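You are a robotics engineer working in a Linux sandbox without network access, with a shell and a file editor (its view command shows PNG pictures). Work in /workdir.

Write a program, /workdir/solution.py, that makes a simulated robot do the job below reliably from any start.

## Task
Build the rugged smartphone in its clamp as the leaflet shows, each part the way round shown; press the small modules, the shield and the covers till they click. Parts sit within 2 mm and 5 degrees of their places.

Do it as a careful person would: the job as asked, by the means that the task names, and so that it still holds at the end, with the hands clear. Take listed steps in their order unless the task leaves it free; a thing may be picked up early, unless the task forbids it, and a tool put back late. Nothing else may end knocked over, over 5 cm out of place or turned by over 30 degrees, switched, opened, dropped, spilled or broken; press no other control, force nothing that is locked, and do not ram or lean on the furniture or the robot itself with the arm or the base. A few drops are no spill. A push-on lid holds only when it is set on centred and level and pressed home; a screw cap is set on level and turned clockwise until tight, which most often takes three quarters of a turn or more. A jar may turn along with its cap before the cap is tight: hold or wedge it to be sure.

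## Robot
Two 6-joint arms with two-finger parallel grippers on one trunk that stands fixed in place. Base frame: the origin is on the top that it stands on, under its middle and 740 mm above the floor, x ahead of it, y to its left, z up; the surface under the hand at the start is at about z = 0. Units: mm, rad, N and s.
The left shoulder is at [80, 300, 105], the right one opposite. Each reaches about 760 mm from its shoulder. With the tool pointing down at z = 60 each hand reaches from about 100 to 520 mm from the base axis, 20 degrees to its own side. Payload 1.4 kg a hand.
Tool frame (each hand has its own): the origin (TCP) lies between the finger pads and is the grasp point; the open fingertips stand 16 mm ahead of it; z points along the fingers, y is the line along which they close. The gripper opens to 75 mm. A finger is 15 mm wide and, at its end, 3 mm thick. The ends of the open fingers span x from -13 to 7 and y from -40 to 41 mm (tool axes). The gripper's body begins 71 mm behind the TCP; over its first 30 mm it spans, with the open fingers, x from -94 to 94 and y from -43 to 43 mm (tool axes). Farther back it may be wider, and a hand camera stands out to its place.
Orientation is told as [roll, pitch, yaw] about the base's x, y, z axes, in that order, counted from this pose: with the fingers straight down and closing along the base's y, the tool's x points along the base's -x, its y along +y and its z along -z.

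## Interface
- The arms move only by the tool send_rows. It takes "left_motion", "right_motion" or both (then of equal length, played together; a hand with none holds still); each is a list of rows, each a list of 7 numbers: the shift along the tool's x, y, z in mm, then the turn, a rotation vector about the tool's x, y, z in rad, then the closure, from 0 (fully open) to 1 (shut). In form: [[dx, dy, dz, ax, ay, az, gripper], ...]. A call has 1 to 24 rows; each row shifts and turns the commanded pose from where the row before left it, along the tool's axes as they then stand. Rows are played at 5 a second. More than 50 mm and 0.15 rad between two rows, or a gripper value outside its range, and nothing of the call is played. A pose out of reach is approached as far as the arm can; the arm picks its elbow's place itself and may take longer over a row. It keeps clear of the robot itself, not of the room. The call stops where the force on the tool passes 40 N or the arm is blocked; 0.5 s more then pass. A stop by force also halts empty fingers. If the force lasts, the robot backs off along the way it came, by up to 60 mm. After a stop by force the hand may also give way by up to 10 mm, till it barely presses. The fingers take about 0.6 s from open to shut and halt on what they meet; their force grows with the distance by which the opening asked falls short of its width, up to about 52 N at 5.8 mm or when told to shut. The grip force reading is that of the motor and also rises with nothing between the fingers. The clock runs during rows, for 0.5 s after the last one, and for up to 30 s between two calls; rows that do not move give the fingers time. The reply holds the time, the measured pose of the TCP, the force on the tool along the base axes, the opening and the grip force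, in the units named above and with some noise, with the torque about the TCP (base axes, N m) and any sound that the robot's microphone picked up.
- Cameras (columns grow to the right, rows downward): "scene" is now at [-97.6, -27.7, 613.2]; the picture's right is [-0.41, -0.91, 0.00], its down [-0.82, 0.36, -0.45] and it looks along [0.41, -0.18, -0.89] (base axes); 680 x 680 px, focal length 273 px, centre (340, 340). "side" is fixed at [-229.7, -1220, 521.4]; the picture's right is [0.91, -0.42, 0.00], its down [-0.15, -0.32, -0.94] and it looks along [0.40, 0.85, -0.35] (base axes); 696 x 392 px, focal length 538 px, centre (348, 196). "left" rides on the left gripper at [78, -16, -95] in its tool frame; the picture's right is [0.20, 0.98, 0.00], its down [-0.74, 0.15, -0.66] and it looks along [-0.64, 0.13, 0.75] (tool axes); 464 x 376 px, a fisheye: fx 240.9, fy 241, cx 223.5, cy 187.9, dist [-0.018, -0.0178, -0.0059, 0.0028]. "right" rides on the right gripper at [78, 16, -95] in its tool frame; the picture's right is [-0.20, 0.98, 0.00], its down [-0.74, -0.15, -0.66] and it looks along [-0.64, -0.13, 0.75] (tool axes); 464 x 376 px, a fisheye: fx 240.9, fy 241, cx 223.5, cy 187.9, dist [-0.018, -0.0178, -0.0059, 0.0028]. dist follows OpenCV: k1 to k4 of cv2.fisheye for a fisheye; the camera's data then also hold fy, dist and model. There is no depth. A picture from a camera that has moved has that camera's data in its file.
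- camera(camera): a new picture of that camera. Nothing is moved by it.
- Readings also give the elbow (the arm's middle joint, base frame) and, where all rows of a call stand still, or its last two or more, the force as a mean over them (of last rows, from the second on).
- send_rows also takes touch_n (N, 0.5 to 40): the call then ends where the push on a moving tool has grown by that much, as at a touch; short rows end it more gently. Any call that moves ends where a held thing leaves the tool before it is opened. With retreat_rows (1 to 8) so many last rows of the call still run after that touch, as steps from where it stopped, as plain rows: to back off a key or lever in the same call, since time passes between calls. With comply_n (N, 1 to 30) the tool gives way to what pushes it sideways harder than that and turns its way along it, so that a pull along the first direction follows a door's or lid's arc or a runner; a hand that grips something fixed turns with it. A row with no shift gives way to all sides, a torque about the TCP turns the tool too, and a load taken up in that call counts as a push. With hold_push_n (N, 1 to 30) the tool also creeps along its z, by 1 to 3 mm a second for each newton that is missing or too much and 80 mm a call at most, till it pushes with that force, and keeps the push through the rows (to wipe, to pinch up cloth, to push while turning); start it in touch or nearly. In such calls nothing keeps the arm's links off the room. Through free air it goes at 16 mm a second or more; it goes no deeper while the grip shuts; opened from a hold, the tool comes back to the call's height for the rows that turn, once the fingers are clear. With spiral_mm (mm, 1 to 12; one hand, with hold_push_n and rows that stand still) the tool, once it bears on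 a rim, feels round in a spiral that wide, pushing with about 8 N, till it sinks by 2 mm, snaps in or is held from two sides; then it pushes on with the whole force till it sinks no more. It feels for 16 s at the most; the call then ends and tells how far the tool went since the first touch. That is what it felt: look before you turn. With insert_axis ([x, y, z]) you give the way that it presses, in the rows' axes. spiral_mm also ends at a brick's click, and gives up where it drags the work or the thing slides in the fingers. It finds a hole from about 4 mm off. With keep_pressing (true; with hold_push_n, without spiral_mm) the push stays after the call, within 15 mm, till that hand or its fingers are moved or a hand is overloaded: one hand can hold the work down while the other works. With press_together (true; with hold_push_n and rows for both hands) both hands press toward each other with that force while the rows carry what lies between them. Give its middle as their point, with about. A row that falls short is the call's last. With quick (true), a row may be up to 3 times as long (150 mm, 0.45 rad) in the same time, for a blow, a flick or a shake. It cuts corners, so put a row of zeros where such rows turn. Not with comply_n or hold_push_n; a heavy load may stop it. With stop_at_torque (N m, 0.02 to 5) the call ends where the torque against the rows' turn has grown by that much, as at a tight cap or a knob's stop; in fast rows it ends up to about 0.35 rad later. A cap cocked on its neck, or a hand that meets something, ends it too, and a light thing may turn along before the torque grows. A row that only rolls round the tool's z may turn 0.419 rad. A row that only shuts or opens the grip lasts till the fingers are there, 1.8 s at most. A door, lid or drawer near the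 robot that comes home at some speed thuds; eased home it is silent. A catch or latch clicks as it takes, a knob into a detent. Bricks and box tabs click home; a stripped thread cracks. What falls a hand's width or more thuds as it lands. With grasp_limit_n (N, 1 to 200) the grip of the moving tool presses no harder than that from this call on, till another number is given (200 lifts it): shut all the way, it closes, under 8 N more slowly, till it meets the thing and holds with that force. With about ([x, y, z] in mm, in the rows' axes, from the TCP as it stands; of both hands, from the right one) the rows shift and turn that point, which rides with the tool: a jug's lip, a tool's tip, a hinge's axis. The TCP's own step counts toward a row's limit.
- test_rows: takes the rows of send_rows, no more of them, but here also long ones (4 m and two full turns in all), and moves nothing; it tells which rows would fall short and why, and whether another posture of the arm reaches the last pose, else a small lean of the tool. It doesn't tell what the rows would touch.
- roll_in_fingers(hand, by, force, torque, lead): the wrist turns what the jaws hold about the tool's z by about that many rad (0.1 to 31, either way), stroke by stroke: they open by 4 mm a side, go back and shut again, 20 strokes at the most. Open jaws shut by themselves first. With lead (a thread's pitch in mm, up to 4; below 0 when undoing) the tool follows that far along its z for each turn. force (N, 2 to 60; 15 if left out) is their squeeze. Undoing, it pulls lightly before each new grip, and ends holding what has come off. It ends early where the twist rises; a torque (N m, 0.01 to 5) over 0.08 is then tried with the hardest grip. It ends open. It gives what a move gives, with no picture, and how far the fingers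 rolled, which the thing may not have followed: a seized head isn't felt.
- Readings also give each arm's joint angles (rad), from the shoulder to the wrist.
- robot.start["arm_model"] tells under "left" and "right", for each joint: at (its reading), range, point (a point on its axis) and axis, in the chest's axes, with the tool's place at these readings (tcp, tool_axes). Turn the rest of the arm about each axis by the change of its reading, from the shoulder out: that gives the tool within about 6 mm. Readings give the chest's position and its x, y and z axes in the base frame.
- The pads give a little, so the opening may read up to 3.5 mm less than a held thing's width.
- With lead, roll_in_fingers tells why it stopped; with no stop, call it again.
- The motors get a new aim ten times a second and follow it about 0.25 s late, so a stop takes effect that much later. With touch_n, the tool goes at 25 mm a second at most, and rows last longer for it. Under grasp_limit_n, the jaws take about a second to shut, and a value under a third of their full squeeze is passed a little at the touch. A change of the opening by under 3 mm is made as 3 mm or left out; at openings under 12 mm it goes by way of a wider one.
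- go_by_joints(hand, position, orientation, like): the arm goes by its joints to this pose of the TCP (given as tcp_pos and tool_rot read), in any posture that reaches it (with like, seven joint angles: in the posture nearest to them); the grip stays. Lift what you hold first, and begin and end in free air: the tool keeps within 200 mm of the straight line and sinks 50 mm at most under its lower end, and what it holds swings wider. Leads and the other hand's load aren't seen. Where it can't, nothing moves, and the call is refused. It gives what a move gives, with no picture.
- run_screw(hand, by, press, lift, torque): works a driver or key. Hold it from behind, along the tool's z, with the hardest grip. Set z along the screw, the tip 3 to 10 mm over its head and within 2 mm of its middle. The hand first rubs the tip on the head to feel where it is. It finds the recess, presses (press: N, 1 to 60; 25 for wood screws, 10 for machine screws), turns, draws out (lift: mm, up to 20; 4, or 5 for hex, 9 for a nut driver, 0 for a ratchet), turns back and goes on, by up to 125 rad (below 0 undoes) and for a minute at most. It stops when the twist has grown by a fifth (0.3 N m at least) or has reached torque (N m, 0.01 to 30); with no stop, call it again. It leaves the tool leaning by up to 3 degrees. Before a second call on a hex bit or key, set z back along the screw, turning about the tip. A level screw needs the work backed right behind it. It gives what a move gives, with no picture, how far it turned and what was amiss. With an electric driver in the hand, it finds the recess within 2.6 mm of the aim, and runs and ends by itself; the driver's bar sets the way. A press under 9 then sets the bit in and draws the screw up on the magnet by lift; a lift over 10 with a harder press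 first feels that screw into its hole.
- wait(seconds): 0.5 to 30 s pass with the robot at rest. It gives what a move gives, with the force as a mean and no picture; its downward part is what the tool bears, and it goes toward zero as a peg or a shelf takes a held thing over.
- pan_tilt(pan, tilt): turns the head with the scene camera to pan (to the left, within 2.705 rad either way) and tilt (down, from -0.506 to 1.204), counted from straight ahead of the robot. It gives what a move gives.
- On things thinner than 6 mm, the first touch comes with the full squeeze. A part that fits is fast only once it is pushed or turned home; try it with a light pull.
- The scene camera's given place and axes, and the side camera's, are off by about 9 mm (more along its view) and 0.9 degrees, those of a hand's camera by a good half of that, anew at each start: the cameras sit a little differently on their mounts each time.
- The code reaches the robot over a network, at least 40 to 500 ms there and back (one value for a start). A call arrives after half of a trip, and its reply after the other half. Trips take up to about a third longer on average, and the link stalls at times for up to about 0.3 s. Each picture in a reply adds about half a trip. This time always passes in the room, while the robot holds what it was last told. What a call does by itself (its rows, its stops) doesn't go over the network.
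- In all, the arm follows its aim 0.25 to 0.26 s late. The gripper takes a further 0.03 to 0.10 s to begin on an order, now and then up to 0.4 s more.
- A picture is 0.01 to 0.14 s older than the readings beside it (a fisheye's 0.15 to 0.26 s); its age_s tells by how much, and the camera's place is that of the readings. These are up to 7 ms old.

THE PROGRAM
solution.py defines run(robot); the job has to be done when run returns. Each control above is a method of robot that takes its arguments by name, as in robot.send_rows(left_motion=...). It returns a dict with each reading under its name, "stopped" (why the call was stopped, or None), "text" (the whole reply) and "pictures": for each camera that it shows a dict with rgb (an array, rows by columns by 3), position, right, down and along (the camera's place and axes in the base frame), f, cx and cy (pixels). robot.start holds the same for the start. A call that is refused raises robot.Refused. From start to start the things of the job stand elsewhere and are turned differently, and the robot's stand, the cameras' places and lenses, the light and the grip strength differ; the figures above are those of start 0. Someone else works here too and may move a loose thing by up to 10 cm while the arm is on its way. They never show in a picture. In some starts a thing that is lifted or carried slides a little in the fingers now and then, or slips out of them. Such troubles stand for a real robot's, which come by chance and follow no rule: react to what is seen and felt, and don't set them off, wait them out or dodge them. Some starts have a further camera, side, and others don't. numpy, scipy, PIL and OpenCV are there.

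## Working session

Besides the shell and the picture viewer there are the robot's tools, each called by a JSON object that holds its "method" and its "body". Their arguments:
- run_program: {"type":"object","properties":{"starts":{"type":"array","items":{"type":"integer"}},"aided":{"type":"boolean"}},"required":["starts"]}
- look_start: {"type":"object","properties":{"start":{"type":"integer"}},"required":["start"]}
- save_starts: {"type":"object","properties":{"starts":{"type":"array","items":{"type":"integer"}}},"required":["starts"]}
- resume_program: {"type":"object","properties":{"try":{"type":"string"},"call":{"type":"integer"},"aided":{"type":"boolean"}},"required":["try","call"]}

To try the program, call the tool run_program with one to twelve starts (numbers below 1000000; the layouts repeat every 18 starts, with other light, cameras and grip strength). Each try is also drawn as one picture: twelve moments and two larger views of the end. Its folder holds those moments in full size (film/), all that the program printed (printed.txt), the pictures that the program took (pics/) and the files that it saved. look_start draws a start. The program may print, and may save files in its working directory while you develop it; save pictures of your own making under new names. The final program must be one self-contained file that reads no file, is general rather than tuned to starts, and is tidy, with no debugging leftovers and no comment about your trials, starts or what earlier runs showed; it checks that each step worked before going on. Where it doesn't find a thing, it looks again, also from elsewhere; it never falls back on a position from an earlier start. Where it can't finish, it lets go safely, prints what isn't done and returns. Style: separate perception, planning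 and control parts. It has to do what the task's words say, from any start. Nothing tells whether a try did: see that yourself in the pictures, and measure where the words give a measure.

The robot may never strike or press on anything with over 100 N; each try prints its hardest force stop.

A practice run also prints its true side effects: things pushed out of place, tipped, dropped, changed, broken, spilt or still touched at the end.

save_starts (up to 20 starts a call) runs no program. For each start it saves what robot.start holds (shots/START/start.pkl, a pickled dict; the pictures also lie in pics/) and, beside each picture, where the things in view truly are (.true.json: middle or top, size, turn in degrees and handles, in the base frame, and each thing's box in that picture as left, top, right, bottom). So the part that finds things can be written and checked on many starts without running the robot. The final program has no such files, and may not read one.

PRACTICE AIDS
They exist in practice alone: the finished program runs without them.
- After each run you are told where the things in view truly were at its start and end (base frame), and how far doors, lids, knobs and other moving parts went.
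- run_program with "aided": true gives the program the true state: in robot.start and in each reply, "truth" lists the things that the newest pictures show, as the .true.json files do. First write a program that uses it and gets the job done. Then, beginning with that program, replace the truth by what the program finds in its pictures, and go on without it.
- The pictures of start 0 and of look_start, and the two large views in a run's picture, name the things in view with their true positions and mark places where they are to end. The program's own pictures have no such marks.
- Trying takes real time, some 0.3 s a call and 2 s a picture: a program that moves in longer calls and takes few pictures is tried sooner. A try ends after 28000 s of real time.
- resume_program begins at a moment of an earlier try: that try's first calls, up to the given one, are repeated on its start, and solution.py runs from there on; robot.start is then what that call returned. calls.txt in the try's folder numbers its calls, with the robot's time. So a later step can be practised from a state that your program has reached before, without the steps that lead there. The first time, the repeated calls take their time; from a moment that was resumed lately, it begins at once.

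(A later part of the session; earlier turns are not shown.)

View /workdir/pics/inside_033.png

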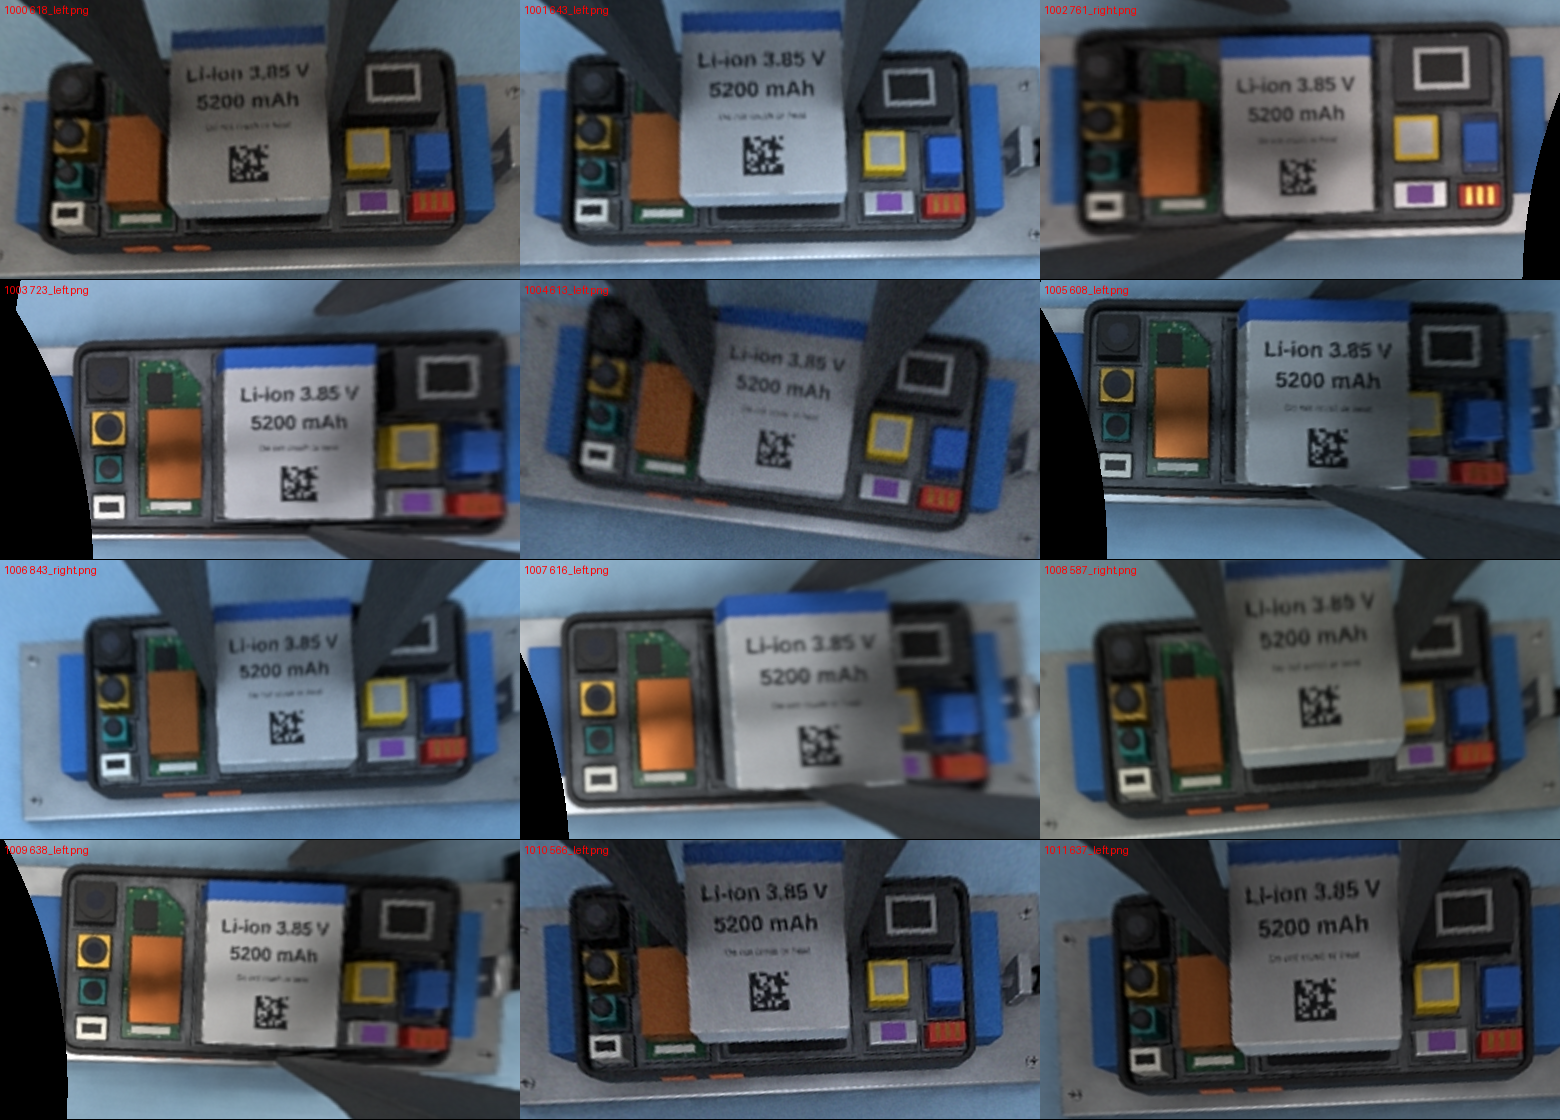

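{"method": "run_program", "body": {"starts": [1012,1013,1014,1015,1016,1017]}}

```text
start 1012: the program ran to its end; ended at 1140 s after 893 calls; force stops 0; side effects: none; picture: runs/034_start1012/film.png
truly, at the start (base frame, mm): green main board middle [253.0, 162.0, 4.0], turned 46.0 degrees; silver battery middle [376.0, 225.0, 5.0], turned 105.0 degrees; large black camera middle [225.0, 97.0, 4.0], turned -171.0 degrees; gold camera middle [482.0, 27.0, 4.0], turned 28.0 degrees; small teal camera middle [224.0, 316.0, 4.0], turned 154.0 degrees; white earpiece middle [467.0, 163.0, 4.0], turned -58.0 degrees; loudspeaker middle [390.0, -232.0, 4.0], turned 153.0 degrees; blue charging module middle [415.0, -187.0, 4.0], turned -98.0 degrees; yellow card reader middle [502.0, -212.0, 3.0], turned 102.0 degrees; silver buzzer middle [275.0, -25.0, 3.0], turned -161.0 degrees; red headphone jack middle [364.0, 163.0, 4.0], turned 131.0 degrees; black camera cover middle [484.0, -318.0, 7.0], turned -151.0 degrees; grey speaker cover middle [236.0, -320.0, 7.0], turned -54.0 degrees; orange battery door middle [202.0, -198.0, 7.0], turned -25.0 degrees; copper shield middle [339.0, 112.0, 3.0], turned -89.0 degrees; leaflet middle [607.0, 26.0, 133.0], turned -90.0 degrees
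truly, at the end (base frame, mm): green main board middle [375.0, -7.0, 22.0], turned -90.0 degrees; silver battery middle [375.0, -53.0, 23.0], turned -90.0 degrees; large black camera middle [398.0, 18.0, 23.0], turned 90.0 degrees; gold camera middle [378.0, 18.0, 23.0], turned 89.0 degrees; small teal camera middle [362.0, 18.0, 23.0], turned 0.0 degrees; white earpiece middle [347.0, 18.0, 22.0], turned -91.0 degrees; loudspeaker middle [395.0, -106.0, 22.0], turned 90.0 degrees; blue charging module middle [368.0, -120.0, 22.0], turned -90.0 degrees; yellow card reader middle [370.0, -96.0, 21.0], turned -179.0 degrees; silver buzzer middle [349.0, -97.0, 21.0], turned -90.0 degrees; red headphone jack middle [348.0, -119.0, 22.0], turned -90.0 degrees; black camera cover middle [375.0, 4.0, 28.0], turned -90.0 degrees; grey speaker cover middle [375.0, -107.0, 28.0], turned -90.0 degrees; orange battery door middle [375.0, -53.0, 28.0], turned -90.0 degrees; copper shield middle [368.0, -7.0, 24.0], turned -90.0 degrees
Setback: the orange battery door did not go in.
The phone is built.

start 1013: the program ran to its end; ended at 1225 s after 765 calls; force stops 0; side effects: none; picture: runs/034_start1013/film.png
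truly, at the start (base frame, mm): green main board middle [282.0, 366.0, 4.0], turned 103.0 degrees; silver battery middle [337.0, 502.0, 5.0], turned -130.0 degrees; large black camera middle [127.0, 163.0, 4.0], turned 102.0 degrees; gold camera middle [167.0, 192.0, 4.0], turned 34.0 degrees; small teal camera middle [429.0, 232.0, 4.0], turned 173.0 degrees; white earpiece middle [218.0, 154.0, 4.0], turned -131.0 degrees; loudspeaker middle [206.0, -215.0, 4.0], turned 161.0 degrees; blue charging module middle [153.0, -214.0, 4.0], turned 69.0 degrees; yellow card reader middle [198.0, -162.0, 3.0], turned 98.0 degrees; silver buzzer middle [251.0, 136.0, 3.0], turned -176.0 degrees; red headphone jack middle [375.0, 261.0, 4.0], turned -44.0 degrees; black camera cover middle [313.0, -147.0, 7.0], turned -74.0 degrees; grey speaker cover middle [64.0, 108.0, 7.0], turned 0.0 degrees; orange battery door middle [223.0, -48.0, 7.0], turned 165.0 degrees; copper shield middle [388.0, 67.0, 3.0], turned 10.0 degrees; leaflet middle [562.0, 24.0, 133.0], turned -91.0 degrees
truly, at the end (base frame, mm): green main board middle [325.0, 143.0, 22.0], turned -90.0 degrees; silver battery middle [325.0, 97.0, 23.0], turned -90.0 degrees; large black camera middle [348.0, 168.0, 23.0], turned 0.0 degrees; gold camera middle [328.0, 168.0, 23.0], turned 0.0 degrees; small teal camera middle [312.0, 168.0, 23.0], turned 90.0 degrees; white earpiece middle [297.0, 168.0, 22.0], turned -90.0 degrees; loudspeaker middle [345.0, 44.0, 22.0], turned 90.0 degrees; blue charging module middle [318.0, 30.0, 22.0], turned 90.0 degrees; yellow card reader middle [320.0, 54.0, 21.0], turned 1.0 degrees; silver buzzer middle [299.0, 53.0, 21.0], turned 90.0 degrees; red headphone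 jack middle [298.0, 31.0, 22.0], turned -90.0 degrees; black camera cover middle [325.0, 154.0, 28.0], turned -90.0 degrees; grey speaker cover middle [325.0, 43.0, 28.0], turned -90.0 degrees; orange battery door middle [325.0, 97.0, 28.0], turned -90.0 degrees; copper shield middle [318.0, 143.0, 24.0], turned -90.0 degrees
The phone is built.

start 1014: the program ran to its end; ended at 1243 s after 779 calls; force stops 0; side effects: none; picture: runs/034_start1014/film.png
truly, at the start (base frame, mm): green main board middle [232.0, 315.0, 4.0], turned -167.0 degrees; silver battery middle [352.0, 315.0, 5.0], turned -125.0 degrees; large black camera middle [481.0, 213.0, 4.0], turned 89.0 degrees; gold camera middle [144.0, 19.0, 4.0], turned 41.0 degrees; small teal camera middle [516.0, 274.0, 4.0], turned 113.0 degrees; white earpiece middle [234.0, 384.0, 4.0], turned 19.0 degrees; loudspeaker middle [97.0, -185.0, 4.0], turned -16.0 degrees; blue charging module middle [382.0, -113.0, 4.0], turned 99.0 degrees; yellow card reader middle [178.0, -171.0, 3.0], turned -137.0 degrees; silver buzzer middle [225.0, 181.0, 3.0], turned -137.0 degrees; red headphone jack middle [385.0, 227.0, 4.0], turned 63.0 degrees; black camera cover middle [352.0, -277.0, 7.0], turned -178.0 degrees; grey speaker cover middle [128.0, -81.0, 7.0], turned -104.0 degrees; orange battery door middle [252.0, -395.0, 7.0], turned 121.0 degrees; copper shield middle [409.0, -42.0, 3.0], turned -91.0 degrees; leaflet middle [549.0, -58.0, 133.0], turned -88.0 degrees
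truly, at the end (base frame, mm): green main board middle [325.0, 43.0, 22.0], turned -90.0 degrees; silver battery middle [325.0, -3.0, 23.0], turned -90.0 degrees; large black camera middle [348.0, 68.0, 23.0], turned 0.0 degrees; gold camera middle [328.0, 68.0, 23.0], turned 90.0 degrees; small teal camera middle [312.0, 68.0, 23.0], turned -1.0 degrees; white earpiece middle [297.0, 68.0, 22.0], turned -91.0 degrees; loudspeaker middle [345.0, -56.0, 22.0], turned -89.0 degrees; blue charging module middle [318.0, -70.0, 22.0], turned -90.0 degrees; yellow card reader middle [320.0, -46.0, 21.0], turned -180.0 degrees; silver buzzer middle [299.0, -47.0, 21.0], turned 90.0 degrees; red headphone jack middle [298.0, -69.0, 22.0], turned -90.0 degrees; black camera cover middle [325.0, 54.0, 28.0], turned -90.0 degrees; grey speaker cover middle [325.0, -57.0, 28.0], turned -90.0 degrees; orange battery door middle [325.0, -3.0, 28.0], turned 90.0 degrees; copper shield middle [318.0, 43.0, 24.0], turned -90.0 degrees
Setback: the blue charging module did not go in.
The phone is built.

start 1015: the program ran to its end; ended at 1066 s after 751 calls; force stops 0; side effects: none; picture: runs/034_start1015/film.png
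truly, at the start (base frame, mm): green main board middle [223.0, -198.0, 4.0], turned -106.0 degrees; silver battery middle [97.0, -51.0, 5.0], turned -173.0 degrees; large black camera middle [275.0, 36.0, 4.0], turned -110.0 degrees; gold camera middle [353.0, 112.0, 4.0], turned 3.0 degrees; small teal camera middle [426.0, -57.0, 4.0], turned -7.0 degrees; loudspeaker middle [239.0, -510.0, 4.0], turned 81.0 degrees; blue charging module middle [399.0, -258.0, 4.0], turned 22.0 degrees; yellow card reader middle [300.0, -535.0, 3.0], turned -68.0 degrees; silver buzzer middle [350.0, 1.0, 3.0], turned 96.0 degrees; red headphone jack middle [159.0, -327.0, 4.0], turned -45.0 degrees; black camera cover middle [412.0, -486.0, 7.0], turned -109.0 degrees; grey speaker cover middle [91.0, -465.0, 7.0], turned 27.0 degrees; orange battery door middle [390.0, -670.0, 7.0], turned 140.0 degrees; copper shield middle [189.0, -39.0, 3.0], turned -64.0 degrees; leaflet middle [574.0, -200.0, 133.0], turned -90.0 degrees
truly, at the end (base frame, mm): green main board middle [325.0, -157.0, 22.0], turned -90.0 degrees; silver battery middle [325.0, -203.0, 23.0], turned -90.0 degrees; large black camera middle [348.0, -132.0, 23.0], turned 0.0 degrees; small teal camera middle [312.0, -132.0, 23.0], turned -90.0 degrees; white earpiece middle [297.0, -132.0, 22.0], turned 90.0 degrees; loudspeaker middle [345.0, -256.0, 22.0], turned 90.0 degrees; blue charging module middle [318.0, -270.0, 22.0], turned -90.0 degrees; yellow card reader middle [320.0, -246.0, 21.0], turned 0.0 degrees; red headphone jack middle [298.0, -269.0, 22.0], turned -90.0 degrees; black camera cover middle [325.0, -146.0, 28.0], turned -90.0 degrees; grey speaker cover middle [325.0, -257.0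, 28.0], turned -90.0 degrees; orange battery door middle [325.0, -203.0, 28.0], turned 90.0 degrees; copper shield middle [318.0, -157.0, 24.0], turned -90.0 degrees; leaflet middle [574.0, -200.0, 133.0], turned -90.0 degrees
Setback: the small teal camera is not where it was.
The phone is built.

start 1016: the program ran to its end; ended at 1059 s after 699 calls; force stops 0; side effects: none; picture: runs/034_start1016/film.png
truly, at the start (base frame, mm): green main board middle [135.0, -24.0, 4.0], turned -39.0 degrees; silver battery middle [237.0, 269.0, 5.0], turned 5.0 degrees; large black camera middle [295.0, 190.0, 4.0], turned 169.0 degrees; gold camera middle [429.0, -60.0, 4.0], turned -26.0 degrees; small teal camera middle [168.0, 344.0, 4.0], turned -126.0 degrees; white earpiece middle [114.0, 127.0, 4.0], turned -83.0 degrees; loudspeaker middle [407.0, -425.0, 4.0], turned 147.0 degrees; blue charging module middle [297.0, -320.0, 4.0], turned -149.0 degrees; yellow card reader middle [211.0, -46.0, 3.0], turned -19.0 degrees; silver buzzer middle [385.0, -200.0, 3.0], turned 86.0 degrees; red headphone jack middle [413.0, 65.0, 4.0], turned -22.0 degrees; black camera cover middle [388.0, -283.0, 7.0], turned 146.0 degrees; grey speaker cover middle [272.0, -224.0, 7.0], turned 173.0 degrees; orange battery door middle [223.0, -372.0, 7.0], turned -145.0 degrees; copper shield middle [62.0, 56.0, 3.0], turned 104.0 degrees; leaflet middle [570.0, -47.0, 133.0], turned -89.0 degrees
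truly, at the end (base frame, mm): green main board middle [325.0, -7.0, 22.0], turned -90.0 degrees; silver battery middle [325.0, -53.0, 23.0], turned -90.0 degrees; large black camera middle [348.0, 18.0, 23.0], turned 0.0 degrees; gold camera middle [328.0, 18.0, 23.0], turned -90.0 degrees; small teal camera middle [312.0, 18.0, 23.0], turned 180.0 degrees; white earpiece middle [297.0, 18.0, 22.0], turned -90.0 degrees; loudspeaker middle [345.0, -106.0, 22.0], turned 90.0 degrees; blue charging module middle [318.0, -120.0, 22.0], turned -90.0 degrees; yellow card reader middle [320.0, -96.0, 21.0], turned -89.0 degrees; silver buzzer middle [299.0, -97.0, 21.0], turned -90.0 degrees; red headphone jack middle [298.0, -119.0, 22.0], turned -90.0 degrees; black camera cover middle [325.0, 4.0, 28.0], turned -90.0 degrees; grey speaker cover middle [325.0, -107.0, 28.0], turned -90.0 degrees; orange battery door middle [325.0, -53.0, 28.0], turned -90.0 degrees; copper shield middle [318.0, -7.0, 24.0], turned 90.0 degrees
The phone is built.

start 1017: the program ran to its end; ended at 1480 s after 934 calls; force stops 0; side effects: none; picture: runs/034_start1017/film.png
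truly, at the start (base frame, mm): green main board middle [273.0, -204.0, 4.0], turned -143.0 degrees; silver battery middle [272.0, 16.0, 5.0], turned -117.0 degrees; large black camera middle [478.0, 150.0, 4.0], turned 180.0 degrees; gold camera middle [308.0, 123.0, 4.0], turned -123.0 degrees; small teal camera middle [431.0, -78.0, 4.0], turned -68.0 degrees; white earpiece middle [223.0, -88.0, 4.0], turned 72.0 degrees; loudspeaker middle [306.0, -103.0, 4.0], turned -152.0 degrees; blue charging module middle [404.0, -249.0, 4.0], turned 56.0 degrees; yellow card reader middle [208.0, -255.0, 3.0], turned -4.0 degrees; silver buzzer middle [136.0, 78.0, 3.0], turned 27.0 degrees; red headphone jack middle [396.0, -321.0, 4.0], turned 147.0 degrees; black camera cover middle [561.0, -353.0, 7.0], turned 0.0 degrees; grey speaker cover middle [268.0, -393.0, 7.0], turned -85.0 degrees; orange battery door middle [238.0, -521.0, 7.0], turned -83.0 degrees; copper shield middle [361.0, 71.0, 3.0], turned -139.0 degrees; leaflet middle [609.0, -32.0, 133.0], turned -91.0 degrees
truly, at the end (base frame, mm): green main board middle [375.0, -57.0, 22.0], turned -90.0 degrees; silver battery middle [375.0, -103.0, 23.0], turned -90.0 degrees; large black camera middle [398.0, -32.0, 24.0], turned -89.0 degrees; white earpiece middle [348.0, -32.0, 22.0], turned -90.0 degrees; loudspeaker middle [395.0, -156.0, 22.0], turned -90.0 degrees; blue charging module middle [368.0, -170.0, 22.0], turned -90.0 degrees; yellow card reader middle [370.0, -146.0, 21.0], turned -90.0 degrees; silver buzzer middle [349.0, -147.0, 21.0], turned 90.0 degrees; red headphone jack middle [348.0, -169.0, 22.0], turned 90.0 degrees; black camera cover middle [375.0, -46.0, 28.0],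 turned -90.0 degrees; grey speaker cover middle [375.0, -157.0, 28.0], turned -90.0 degrees; orange battery door middle [375.0, -103.0, 28.0], turned -90.0 degrees
Setback: the large black camera did not go in.
Not done: a part near the large black camera came loose and was not heard to click again.
```

```bash
cd /workdir && cmp solution.py dev/clean_v2.py && echo same && ls runs | tail -12 && ls runs/034_start1017 && cat runs/034_start1017/printed.txt && wc -l solution.py src/*
```

```text
same
033_start1006
033_start1007
033_start1008
033_start1009
033_start1010
033_start1011
034_start1012
034_start1013
034_start1014
034_start1015
034_start1016
034_start1017
calls.txt
film
film.png
pics
printed.txt
solution.py
Setback: the large black camera did not go in.
Not done: a part near the large black camera came loose and was not heard to click again.
  2211 solution.py
   132 src/a_geometry.py
   174 src/b_shapes.py
   311 src/c_vision.py
   246 src/d_world.py
   143 src/e_find.py
   251 src/f_sight.py
   328 src/g_plan.py
   137 src/h_hand.py
   506 src/i_job.py
  4439 total
```

View /workdir/runs/034_start1017/film.png

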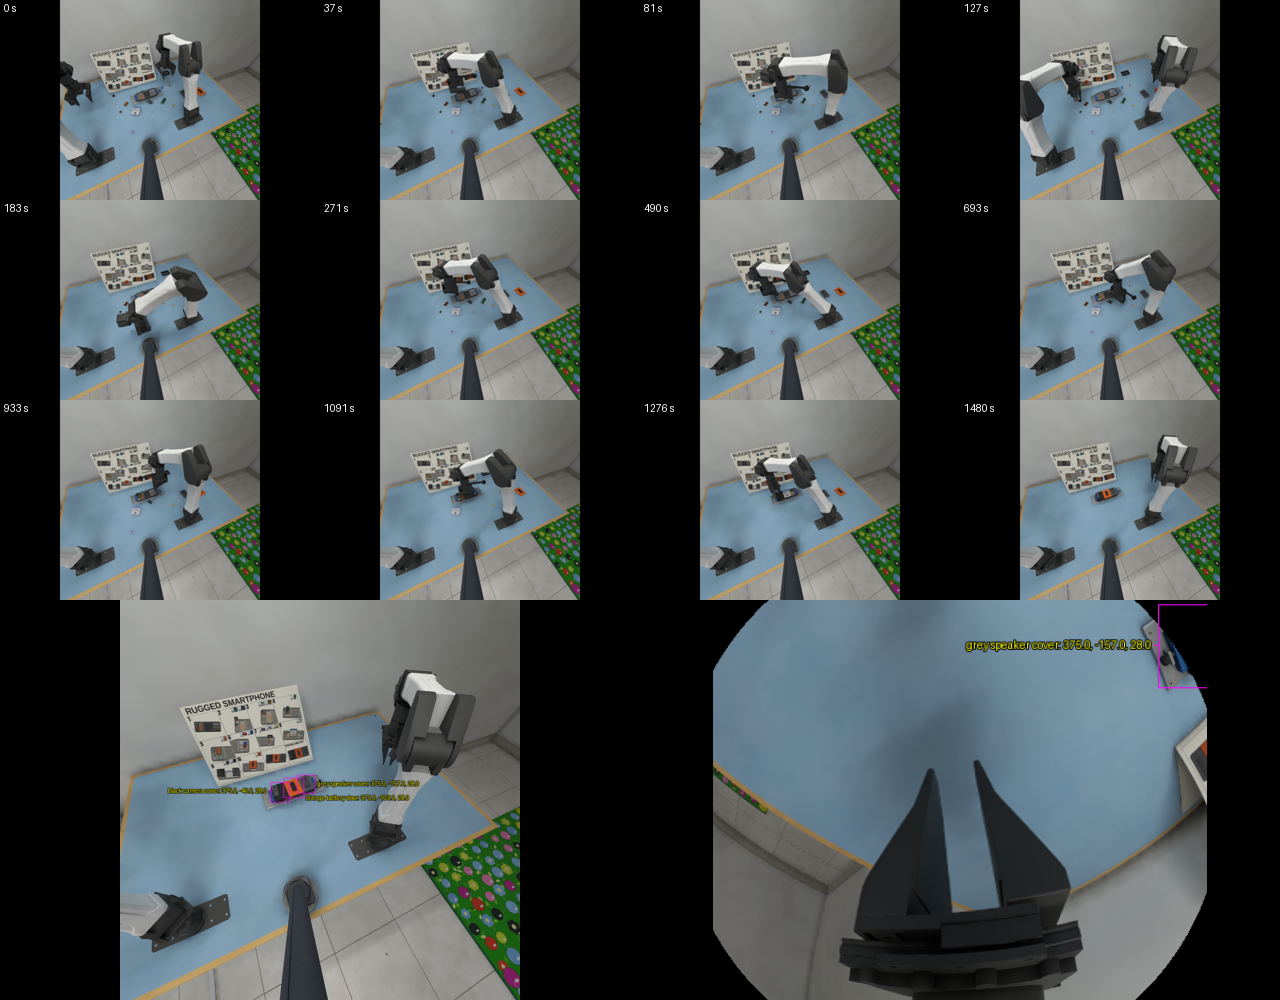

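```bash
cd /workdir && cat src/i_job.py
```

```text
# ======================================================================================
# Control: the job
# ======================================================================================

PRESS_FORCE = 31.0
CLEAR_HEIGHT = 38.0
TOUCH_RANGE = 4.5


class Setback(Exception):
    """A step didn't work; the job goes on from how things stand."""


class Unfinished(Exception):
    """The job can't go on."""


class Job:
    """One hand works at a time, while the other is parked."""

    def __init__(self, robot):
        self.robot, self.world, self.working = robot, World(robot.start), None
        self.sight, self.planner = Sight(robot, self.world), Planner(self.world)
        self.hands = {name: Hand(robot, self.world, name) for name in HANDS}
        self.clicked, self.snaps, self.doubts, self.hold, self.taken_from = set(), 0, [], None, None

    # ---- Getting about

    def take_up(self, hand, gap):
        """Get a hand ready to work: park the other one, and set the fingers where they touch nothing."""
        if self.working not in (None, hand):
            self.park(self.working)
        self.working, gap = hand, min(gap, FULL_GAP)
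        if abs(gap - hand.gap()) > 3:
            if tip_of(hand.tool())[2] < CLEAR_HEIGHT:
                self.rise(hand, CLEAR_HEIGHT + 6 - tip_of(hand.tool())[2])
            hand.set_gap(gap)

    def route(self, hand, tool):
        room = Room(self.world, hand.name)
        return room.route(hand.tool(), room.eased(tool, 0.02), hand.gap())

    def travel(self, hand, tool):
        for _ in range(3):
            route = self.route(hand, tool)
            arrived = hand.follow(route + route[-1:])
            self.check_grip(hand)
            if arrived:
                return
            hand.shift(12 * self.outward(hand, hand.tool()) + 10 * UP)
        raise Setback("the way is blocked")

    def outward(self, hand, tool):
        return unit((tip_of(tool) - self.world.chains[hand.name].points[0]) * (1, 1, 0))

    def park(self, hand):
        self.travel(hand, parked(hand.name))
        self.working = None

    def rise(self, hand, height):
        room = Room(self.world, hand.name)
        hand.follow([room.eased(shifted(hand.tool(), UP * height), 0.02)], step=20.0)

    # ---- Looking

    def find_clamp(self):
        """Find the phone with the head's camera, turning the head if need be."""
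        for pan, tilt in ((None, None), (0.0, 1.05), (0.5, 1.05), (-0.5, 1.05), (0.0, 0.8)):
            if pan is not None:
                self.robot.pan_tilt(pan=pan, tilt=tilt)
            picture = self.sight.take("scene")
            likeness, place = find_phone(picture, picture.pose)
            NOTE("phone", likeness, place[:2, 3])
            if likeness > 0.45:
                self.world.set("phone", place, on_table(15, 0.04))
                self.world.leaflet = find_leaflet([(picture, picture.pose)], place)
                return picture
        raise Unfinished("the phone in its clamp was not found")

    def get_bearings(self):
        """Find the phone and the leaflet, and learn the errors of the arms and cameras from views of the phone."""
        world, sight = self.world, self.sight
        lenses = {name: Picture(self.robot.start["pictures"][name], name) for name in HANDS}
        for name, hand in self.hands.items():
            sight.measure(lenses[name], name, 0.4)
            hand.relax()
            self.park(hand)
        overview, views = self.find_clamp(), []
        for name, hand in self.hands.items():
            self.take_up(hand, hand.gap())
            for tool in self.planner.views_of("phone", name):
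                self.travel(hand, tool)
                if "phone" in sight.look(name):
                    views.append((sight.picture, inverse(world.expect(sight.picture, "phone")[0])))
        if len(views) < 2:
            raise Unfinished("the phone could not be made out from near by")
        sight.measure(overview, "phone", 0.3)
        views.append((overview, inverse(world.expect(overview, "phone")[0])))
        phone = world.where("phone")
        world.leaflet = find_leaflet([(picture, phone @ camera) for picture, camera in views], phone)
        sight.scenery = scenery(world.leaflet, world.chains)
        self.planner.prepare_views(lenses, sight.scenery)

    def search(self, names, centre, spread, limit):
        """Look over the table, first around a point, till the parts are found; tells whether they are."""
        views = self.planner.search_views(centre, spread, self.working and self.working.name)
        for name, tool in itertools.islice(views, limit):
            try:
                self.take_up(self.hands[name], 0)
                self.travel(self.hands[name], tool)
            except Setback:
                continue
            self.sight.look(name)
            if set(names) <= set(self.world.things()):
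                return True
        return False

    def look_around(self, part):
        """Look from several sides where a part was last, which may lie on other things; tells whether it is found."""
        world, hand, sightings = self.world, self.working, 0
        room = Room(world, hand.name)
        for tool in map(room.eased, self.planner.views_of(part.name, hand.name)):
            if room.around_arm(tool) > 0:
                self.take_up(hand, 0)
                self.travel(hand, tool)
                sightings += part.name in self.sight.look(hand.name, part.name)
                if sightings and not world.holder[part.name]:
                    return True
        place = world.where(part.name)
        NOTE("misfit", part.name, "looked around", sightings, to_twist(place))
        if sightings < 2:
            world.hand_over(part.name, None)
            world.lost.add(part.name)
        elif place[2, 3] < 2 and place[2, 2] > np.cos(0.08):
            self.sight.lay(part.name)
        return sightings >= 2

    def find_again(self, part):
        world, known = self.world, part.name in self.world.values
        centre = world.where(part.name if known else "phone")[:3, 3]
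        if known:
            world.set(part.name, flat_pose(*centre[:2]), on_table(50, 1))
            world.lost.add(part.name)
        if not (known and self.working and self.look_around(part) or self.search([part.name], centre, 70 if known else 400, 30)):
            raise Unfinished(f"the {part.name} was not found")

    # ---- Handling a part

    def held_by(self, hand):
        return next((PARTS[name] for name in self.world.things() if self.world.holder[name] == hand.name), None)

    def check_grip(self, hand):
        part = self.held_by(hand)
        if part and hand.gap() < self.hold.width - 4.5:
            self.world.hand_over(part.name, None)
            self.world.lost.add(part.name)
            self.rise(hand, 15)
            raise Setback(f"the {part.name} slipped out of the fingers")

    def watch(self, hand, part, shift=0.0, turn=0.0):
        """Measure what is around a part in the hand, and the part itself if it may have slid and swung by so much."""
        self.check_grip(hand)
        self.world.loosen(part.name, self.world.play(part.name, shift, turn))
        return part.name in self.sight.look(hand.name, part.name, anew=shift > 0)

    def keep_in_sight(self, hand, part, anew=False):
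        if part.name not in self.sight.look(hand.name, part.name, anew):
            self.world.lost.add(part.name)
            raise Setback(f"the {part.name} is not where it was")

    def opening_for(self, move):
        """How wide the fingers come to a part; around a small one, wide enough to feel the table beside it."""
        beside = move.part.module and not self.world.holder[move.part.name]
        return min(max(move.hold.width + 12, beside * (move.part.span(move.hold) + 9)), FULL_GAP)

    def next_move(self, part):
        """The planner's next move; close to the robot's own body, the robot is asked whether it can make it."""
        while True:
            move = self.planner.next_move(part)
            if not move:
                raise Unfinished(f"no way was found to handle the {part.name}")
            hand, tool = self.hands[move.hold.hand], levelled(self.world.where(move.part.name)) @ move.hold.tool
            self.take_up(hand, self.opening_for(move))
            if min(np.hypot(*(tip_of(tool) - base)[:2]) for base in (0, self.world.chains[hand.name].points[0])) > 235:
                return move
            room, inward = Room(self.world, hand.name), shifted(tool, -5 * self.outward(hand, tool))
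            route = self.route(hand, shifted(tool, 35 * UP))
            route = route[::-len(route) // 12][::-1] + [room.eased(shifted(inward, lift * UP), 0.02) for lift in (35, -8)]
            if not hand.meets_robot(route):
                return move
            NOTE("barred", move.hold.side, move.hold.tilt)
            self.world.barred.append((hand.name, tool))

    def approach(self, move):
        """Bring the open fingers over a part; tells whether it still lies as the move needs it."""
        world, name, hold, hand = self.world, move.part.name, move.hold, self.hands[move.hold.hand]
        before = world.where(name)
        self.travel(hand, shifted(levelled(before) @ hold.tool, 35 * UP))
        self.keep_in_sight(hand, move.part, anew=True)
        shift, turn = apart(before, world.where(name))
        room, tool = Room(world, hand.name, name), levelled(world.where(name)) @ hold.tool
        least = hold.width + (2 if world.holder[name] else PICK_PLAY)
        if turn > 0.2 or shift > 12 or (shift > 1.5 and room.cost(tool, least) == np.inf):
            return False
        gaps = np.arange(self.opening_for(move), least, -3)
        gap = next((gap for gap in gaps if room.around_fingers(tool, gap) > 1), least)
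        if gap < hand.gap() - 2:
            hand.set_gap(gap)
        return True

    def feel_table(self, hand):
        """Learn how high the open fingertips truly are by touching the table with them; gives how wrong the belief was."""
        start = hand.command
        hand.shift(-UP * (tip_of(hand.tool())[2] + 7), step=4.0)
        if hand.push() < 1.5:
            hand.shift(-4 * UP)
        corners = TIP + prism(rectangle(2 * TIP_HALF_WIDTH, hand.gap()), 0, 0)
        heights, sunk = moved(hand.tool(), corners)[:, 2], -0.1 * max(hand.push(), 0)
        NOTE("touch", heights.min() - sunk)
        if abs(heights.min() - sunk) < TOUCH_RANGE:
            self.world.touch(hand.name, corners[heights < heights.min() + 0.3].mean(0), sunk, 0.35)
        hand.play([start])
        return heights.min() - sunk

    def grip(self, hand, part, hold):
        """Shut the fingers on a part; tells whether they hold it as meant."""
        world = self.world
        hand.set_gap(0, grasp_limit_n=part.squeeze)
        if abs(hand.gap() - hold.width + PAD_GIVE) > 2.2:
            return False
        world.hand_over(part.name, hand.name)
        world.values[part.name] = hold.centred(world.values[part.name])
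        world.forget(part.name, (world.play(part.name, 1, 1) == 0) * np.repeat((0.3, 0.012), 3))
        world.loosen(part.name, world.play(part.name, 1, 0) * (0.6, 0.6, 0, 0, 0, 0))
        self.watch(hand, part, 0.15, 0.01)
        tip = tip_of(inverse(world.values[part.name])) - tip_of(hold.tool)
        NOTE("grip", part.name, tip, hand.gap() - hold.width)
        return np.hypot(*tip[:2]) < 2.5 and -1.1 < tip[2] < min(part.size[2] - hold.height - 1.8, 2.0)

    def over(self, part, lift):
        """The tool's pose for the present hold on a part where it lies, raised by so much."""
        return shifted(levelled(self.world.where(part.name)) @ self.hold.tool, UP * lift)

    def lower(self, hand, part):
        """Lower the open fingers around a part; tells whether they got there without landing on something."""
        on_phone = self.world.holder[part.name]
        hover = part.size[2] - self.hold.height + (7 if on_phone else 4)
        hand.follow([self.over(part, hover)], step=20.0)
        self.keep_in_sight(hand, part)
        hand.settle(self.over(part, hover), 1.0, 2.0)
        hand.settle(self.over(part, 0), 1.2, 1.5, tries=4)
        if hand.touches():
            hand.relax()
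            if (tip_of(hand.tool()) - tip_of(self.over(part, 0)))[2] > 2.2:
                return False
        self.keep_in_sight(hand, part)
        if on_phone or hand.gap() < part.span(self.hold) + 5:
            return True
        error = self.feel_table(hand)
        if abs(error) > 1.5:
            self.keep_in_sight(hand, part)
        return abs(error) < TOUCH_RANGE

    def pick(self, move):
        world, part, hand = self.world, move.part, self.hands[move.hold.hand]
        surface, opening, self.hold = world.holder[part.name], hand.gap(), move.hold
        if not surface:
            self.taken_from = levelled(world.where(part.name))
        for _ in range(3 if self.lower(hand, part) else 0):
            hand.settle(self.over(part, 0), min(1.0, (opening - move.hold.width) / 3), 0.5)
            if self.grip(hand, part, move.hold):
                self.rise(hand, 20)
                self.watch(hand, part, 0.2, 0.015)
                return
            if hand.gap() < 2:  # The fingers have shut above the part: they are higher than was thought.
                world.touch(hand.name, TIP, world.where(part.name)[2, 3] + part.size[2], 0.7)
                break
            world.hand_over(part.name, surface)
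            hand.set_gap(opening)
            world.loosen(part.name, on_table(0.7, 0.03))
            self.keep_in_sight(hand, part)
        self.rise(hand, 25)
        world.loosen(part.name, on_table(3, 0.2))
        raise Setback(f"no good grip on the {part.name}")

    def release(self, hand, part, surface):
        """Open as far as there is room, and lift the fingers off."""
        world = self.world
        world.hand_over(part.name, surface)
        width = hand.gap() + PAD_GIVE
        room = Room(world, hand.name, part.name).around_fingers(hand.tool(), width)
        hand.set_gap(width + np.clip(room, 3, 8))
        self.rise(hand, 20)
        world.loosen(part.name, [0.7, 0.7, 0.7, 0.03, 0.03, 0.03])

    def lay_down(self, hand, part, spot):
        world = self.world

        def at(lift):
            return shifted(spot, UP * lift) @ inverse(world.values[part.name])

        self.travel(hand, at(25))
        self.watch(hand, part)
        hand.settle(at(6), 2.0, 2.0)
        hand.nudge(at(0))
        hand.touch_down()
        self.check_grip(hand)
        world.touch(part.name, np.zeros(3), -0.1 * max(hand.push(), 0), 0.7)
        hand.relax()
        self.release(hand, part, None)
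        self.sight.lay(part.name)
        self.sight.look(hand.name, part.name)

    def in_phone(self, part):
        return inverse(self.world.where("phone")) @ self.world.where(part.name)

    def aim(self, move):
        """Where a part is to go, in the base frame; a door goes by how the covers beside it sit."""
        errors = [to_twist(part.error(self.in_phone(part))) for part in map(PARTS.get, move.part.between)]
        shift, _, _, _, _, turn = np.mean(errors or [STILL], axis=0)
        return self.world.where("phone") @ shifted(move.place, (shift, 0, 0)) @ flat_pose(0, 0, turn)

    def lies_in_place(self, part):
        """Whether a part lies in its place as the pictures tell; one that has not clicked yet stands a little higher."""
        aside, above, lean = part.misfit(self.in_phone(part))
        NOTE("misfit", part.name, aside, above, lean / DEG)
        return aside < part.leeway[0] and above > -1.7 and above + 0.5 * lean * part.radius < part.leeway[1]

    def listen(self, part):
        """Tells whether a part has clicked home: what snaps while it is worked on is taken to be that part."""
        if self.world.heard["snap"] > self.snaps:
            self.clicked.add(part.name)
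        self.snaps = self.world.heard["snap"]
        return part.name in self.clicked

    def popped(self):
        """How many of the parts that count as clicked have been heard to come loose again."""
        return len(self.clicked) - self.snaps + self.world.heard["pop"]

    def insert(self, move):
        """Set the part in the hand into its place and press it there; tells whether it went in."""
        world, part, hand = self.world, move.part, self.hands[move.hold.hand]

        def at(lift):
            return shifted(self.aim(move), UP * lift) @ inverse(world.values[part.name])

        self.travel(hand, at(part.depth + 18))
        self.watch(hand, part)
        for attempt in range(part.tries):
            room = Room(world, hand.name, part.name)
            NOTE("room", room.around_fingers(at(0), move.hold.width), room.around_arm(at(0), 0.01))
            if room.around_fingers(at(0), move.hold.width) < -1.5 or room.around_arm(at(0), 0.01) < -5:
                return False
            hand.settle(at(part.depth + 9), 1.0, 2.0)
            self.watch(hand, part)
            hand.settle(at(part.depth + 3), 0.8, 1.2)
            self.watch(hand, part)
            hand.settle(at(part.depth + 2.5), 0.55, 1.0, max(part.radius, 20))
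            self.check_grip(hand)
            NOTE("pre", to_twist(part.error(self.in_phone(part))) * (1, 1, 1, 57, 57, 57))
            if part.base or part.cover:  # Feeling round would drag a part beneath along, and turn a cover askew.
                hand.touch_down()
                hand.ease_off()
            else:
                hand.feel_in()
            if self.listen(part):
                return True
            self.watch(hand, part, 0.3, 0.04)
            NOTE("post", to_twist(part.error(self.in_phone(part))) * (1, 1, 1, 57, 57, 57), part.jut(self.in_phone(part)))
            askew = part.cover and part.jut(self.in_phone(part)) > 0.25 + 0.1 * attempt
            if self.lies_in_place(part) and not askew:
                if not part.clicks:
                    return True
                hand.bear_down(PRESS_FORCE)
                self.planner.setbacks[part.name, "held press"] += 1
                if self.listen(part) or self.planner.setbacks[part.name, "held press"] % 2 == 0:
                    return True
            self.rise(hand, part.depth + 8)
            self.watch(hand, part, 0.3, 0.02)
        return False

    def deliver(self, move):
        """Take the part in the hand where the move says, or else back to the table."""
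        part, hand = move.part, self.hands[move.hold.hand]
        if move.spot is not None:
            self.planner.setbacks[part.name, "detour"] += 1
            self.lay_down(hand, part, move.spot)
        elif self.insert(move):
            self.release(hand, part, "phone")
            if self.listen(part) and not self.popped():
                self.world.set(part.name, move.place, [0.4, 0.4, 0.3, 0.01, 0.01, 0.02], "phone")
            self.sight.look(hand.name, part.name)
            NOTE("final", to_twist(part.error(self.in_phone(part))) * (1, 1, 1, 57, 57, 57))
        else:
            raise Setback(f"the {part.name} did not go in")

    def press(self, part):
        """Press on a part that lies in its place with the shut fingertips."""
        world, hold = self.world, self.planner.pressing(part, self.working and self.working.name)
        if not hold:
            raise Unfinished(f"there is no room to press the {part.name}")
        NOTE("press", hold.side, hold.tilt)
        hand = self.hands[hold.hand]
        self.planner.setbacks[part.name, "press", hold.side] += 1
        self.planner.setbacks[part.name, "press"] += 1
        self.take_up(hand, 0)
        self.hold = hold
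        if np.any(np.greater(apart(hand.tool(), self.over(part, 15)), (25, 0.3))):
            self.travel(hand, self.over(part, 15))
        hand.settle(self.over(part, 8), 1.5, 2.0)
        self.sight.look(hand.name, part.name)
        hand.settle(self.over(part, 2.5), 0.8, 1.5)
        hand.bear_down(PRESS_FORCE)
        self.listen(part)
        self.rise(hand, 18)
        world.loosen(part.name, [0.5, 0.5, 0.7, 0.03, 0.03, 0.02])
        self.sight.look(hand.name, part.name)

    def unload(self):
        """Lay a part that a hand still holds on a free spot of the table."""
        part = self.working and self.held_by(self.working)
        if part:
            spot = self.planner.spot_for(part, self.hold)
            self.lay_down(self.working, part, self.taken_from if spot is None else spot)

    # ---- The steps of the leaflet

    def advance(self, part):
        """Do the next thing that a part needs; tells whether it needs nothing more."""
        world, setbacks = self.world, self.planner.setbacks
        self.unload()
        if part.name not in world.things():
            self.find_again(part)
        if world.holder[part.name] == "phone":
            in_place = self.lies_in_place(part)
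            if part.name in self.clicked or in_place and not part.clicks:
                return True
            if in_place and setbacks[part.name, "press"] < 2:
                self.press(part)
                return False
            setbacks[part.name, "press"] = 0
        move = self.next_move(part)
        NOTE("MOVE", move.part.name, move.hold.side, move.hold.tilt, "spot" if move.place is None else "place")
        try:
            if self.approach(move):
                self.pick(move)
                self.deliver(move)
        except Setback:
            setbacks[move.part.name, move.hold.side] += 1
            raise
        return False

    def seat(self, part):
        """Work on a part till it is in its place; and on the part beneath it, should that get pushed out of its own."""
        NOTE("PART", part.name)
        self.world.seated.discard(part.name)
        for _ in range(20):
            if part.base and part.name not in self.clicked and not self.lies_in_place(PARTS[part.base]):
                self.seat(PARTS[part.base])
            try:
                if self.advance(part):
                    self.world.seated.add(part.name)
                    return
            except Setback as setback:
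                print(f"Setback: {setback}.")
                NOTE("SETBACK", setback)
        raise Unfinished(f"the {part.name} would not go into its place")

    def secure(self, last):
        """Press home again what has popped out, which may be any of the parts around the last one."""
        for part in sorted(map(PARTS.get, self.clicked), key=lambda part: apart(part.places[0], last.places[0])[0] - part.radius):
            if self.popped() > 0 and self.planner.pressing(part, None):
                NOTE("secure", part.name)
                self.press(part)
                if self.popped() > 0 and not self.lies_in_place(part):
                    self.clicked.discard(part.name)
                    self.seat(part)
        if self.popped() > 0:
            self.doubts.append(f"a part near the {last.name} came loose and was not heard to click again")
            self.world.heard["pop"] -= self.popped()

    def build(self):
        self.get_bearings()
        self.search(PARTS, self.world.where("phone")[:3, 3], 300, 24)
        for part in PARTS.values():
            self.seat(part)
            self.secure(part)

    def finish(self):
        """Lay down what is still held, and take the hands away."""
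        for step in (self.unload, lambda: self.working and self.park(self.working)):
            try:
                step()
            except (Setback, self.robot.Refused) as reason:
                print(f"Could not tidy up: {reason}.")


def run(robot):
    job = Job(robot)
    try:
        job.build()
    except Exception as reason:  # Whatever ends the work, the hands are still to let go and leave.
        print(f"Stopped: {reason}.")
    job.finish()
    undone = [name for name in PARTS if name not in job.world.seated] + job.doubts
    print(f"Not done: {'; '.join(undone)}." if undone else "The phone is built.")
```

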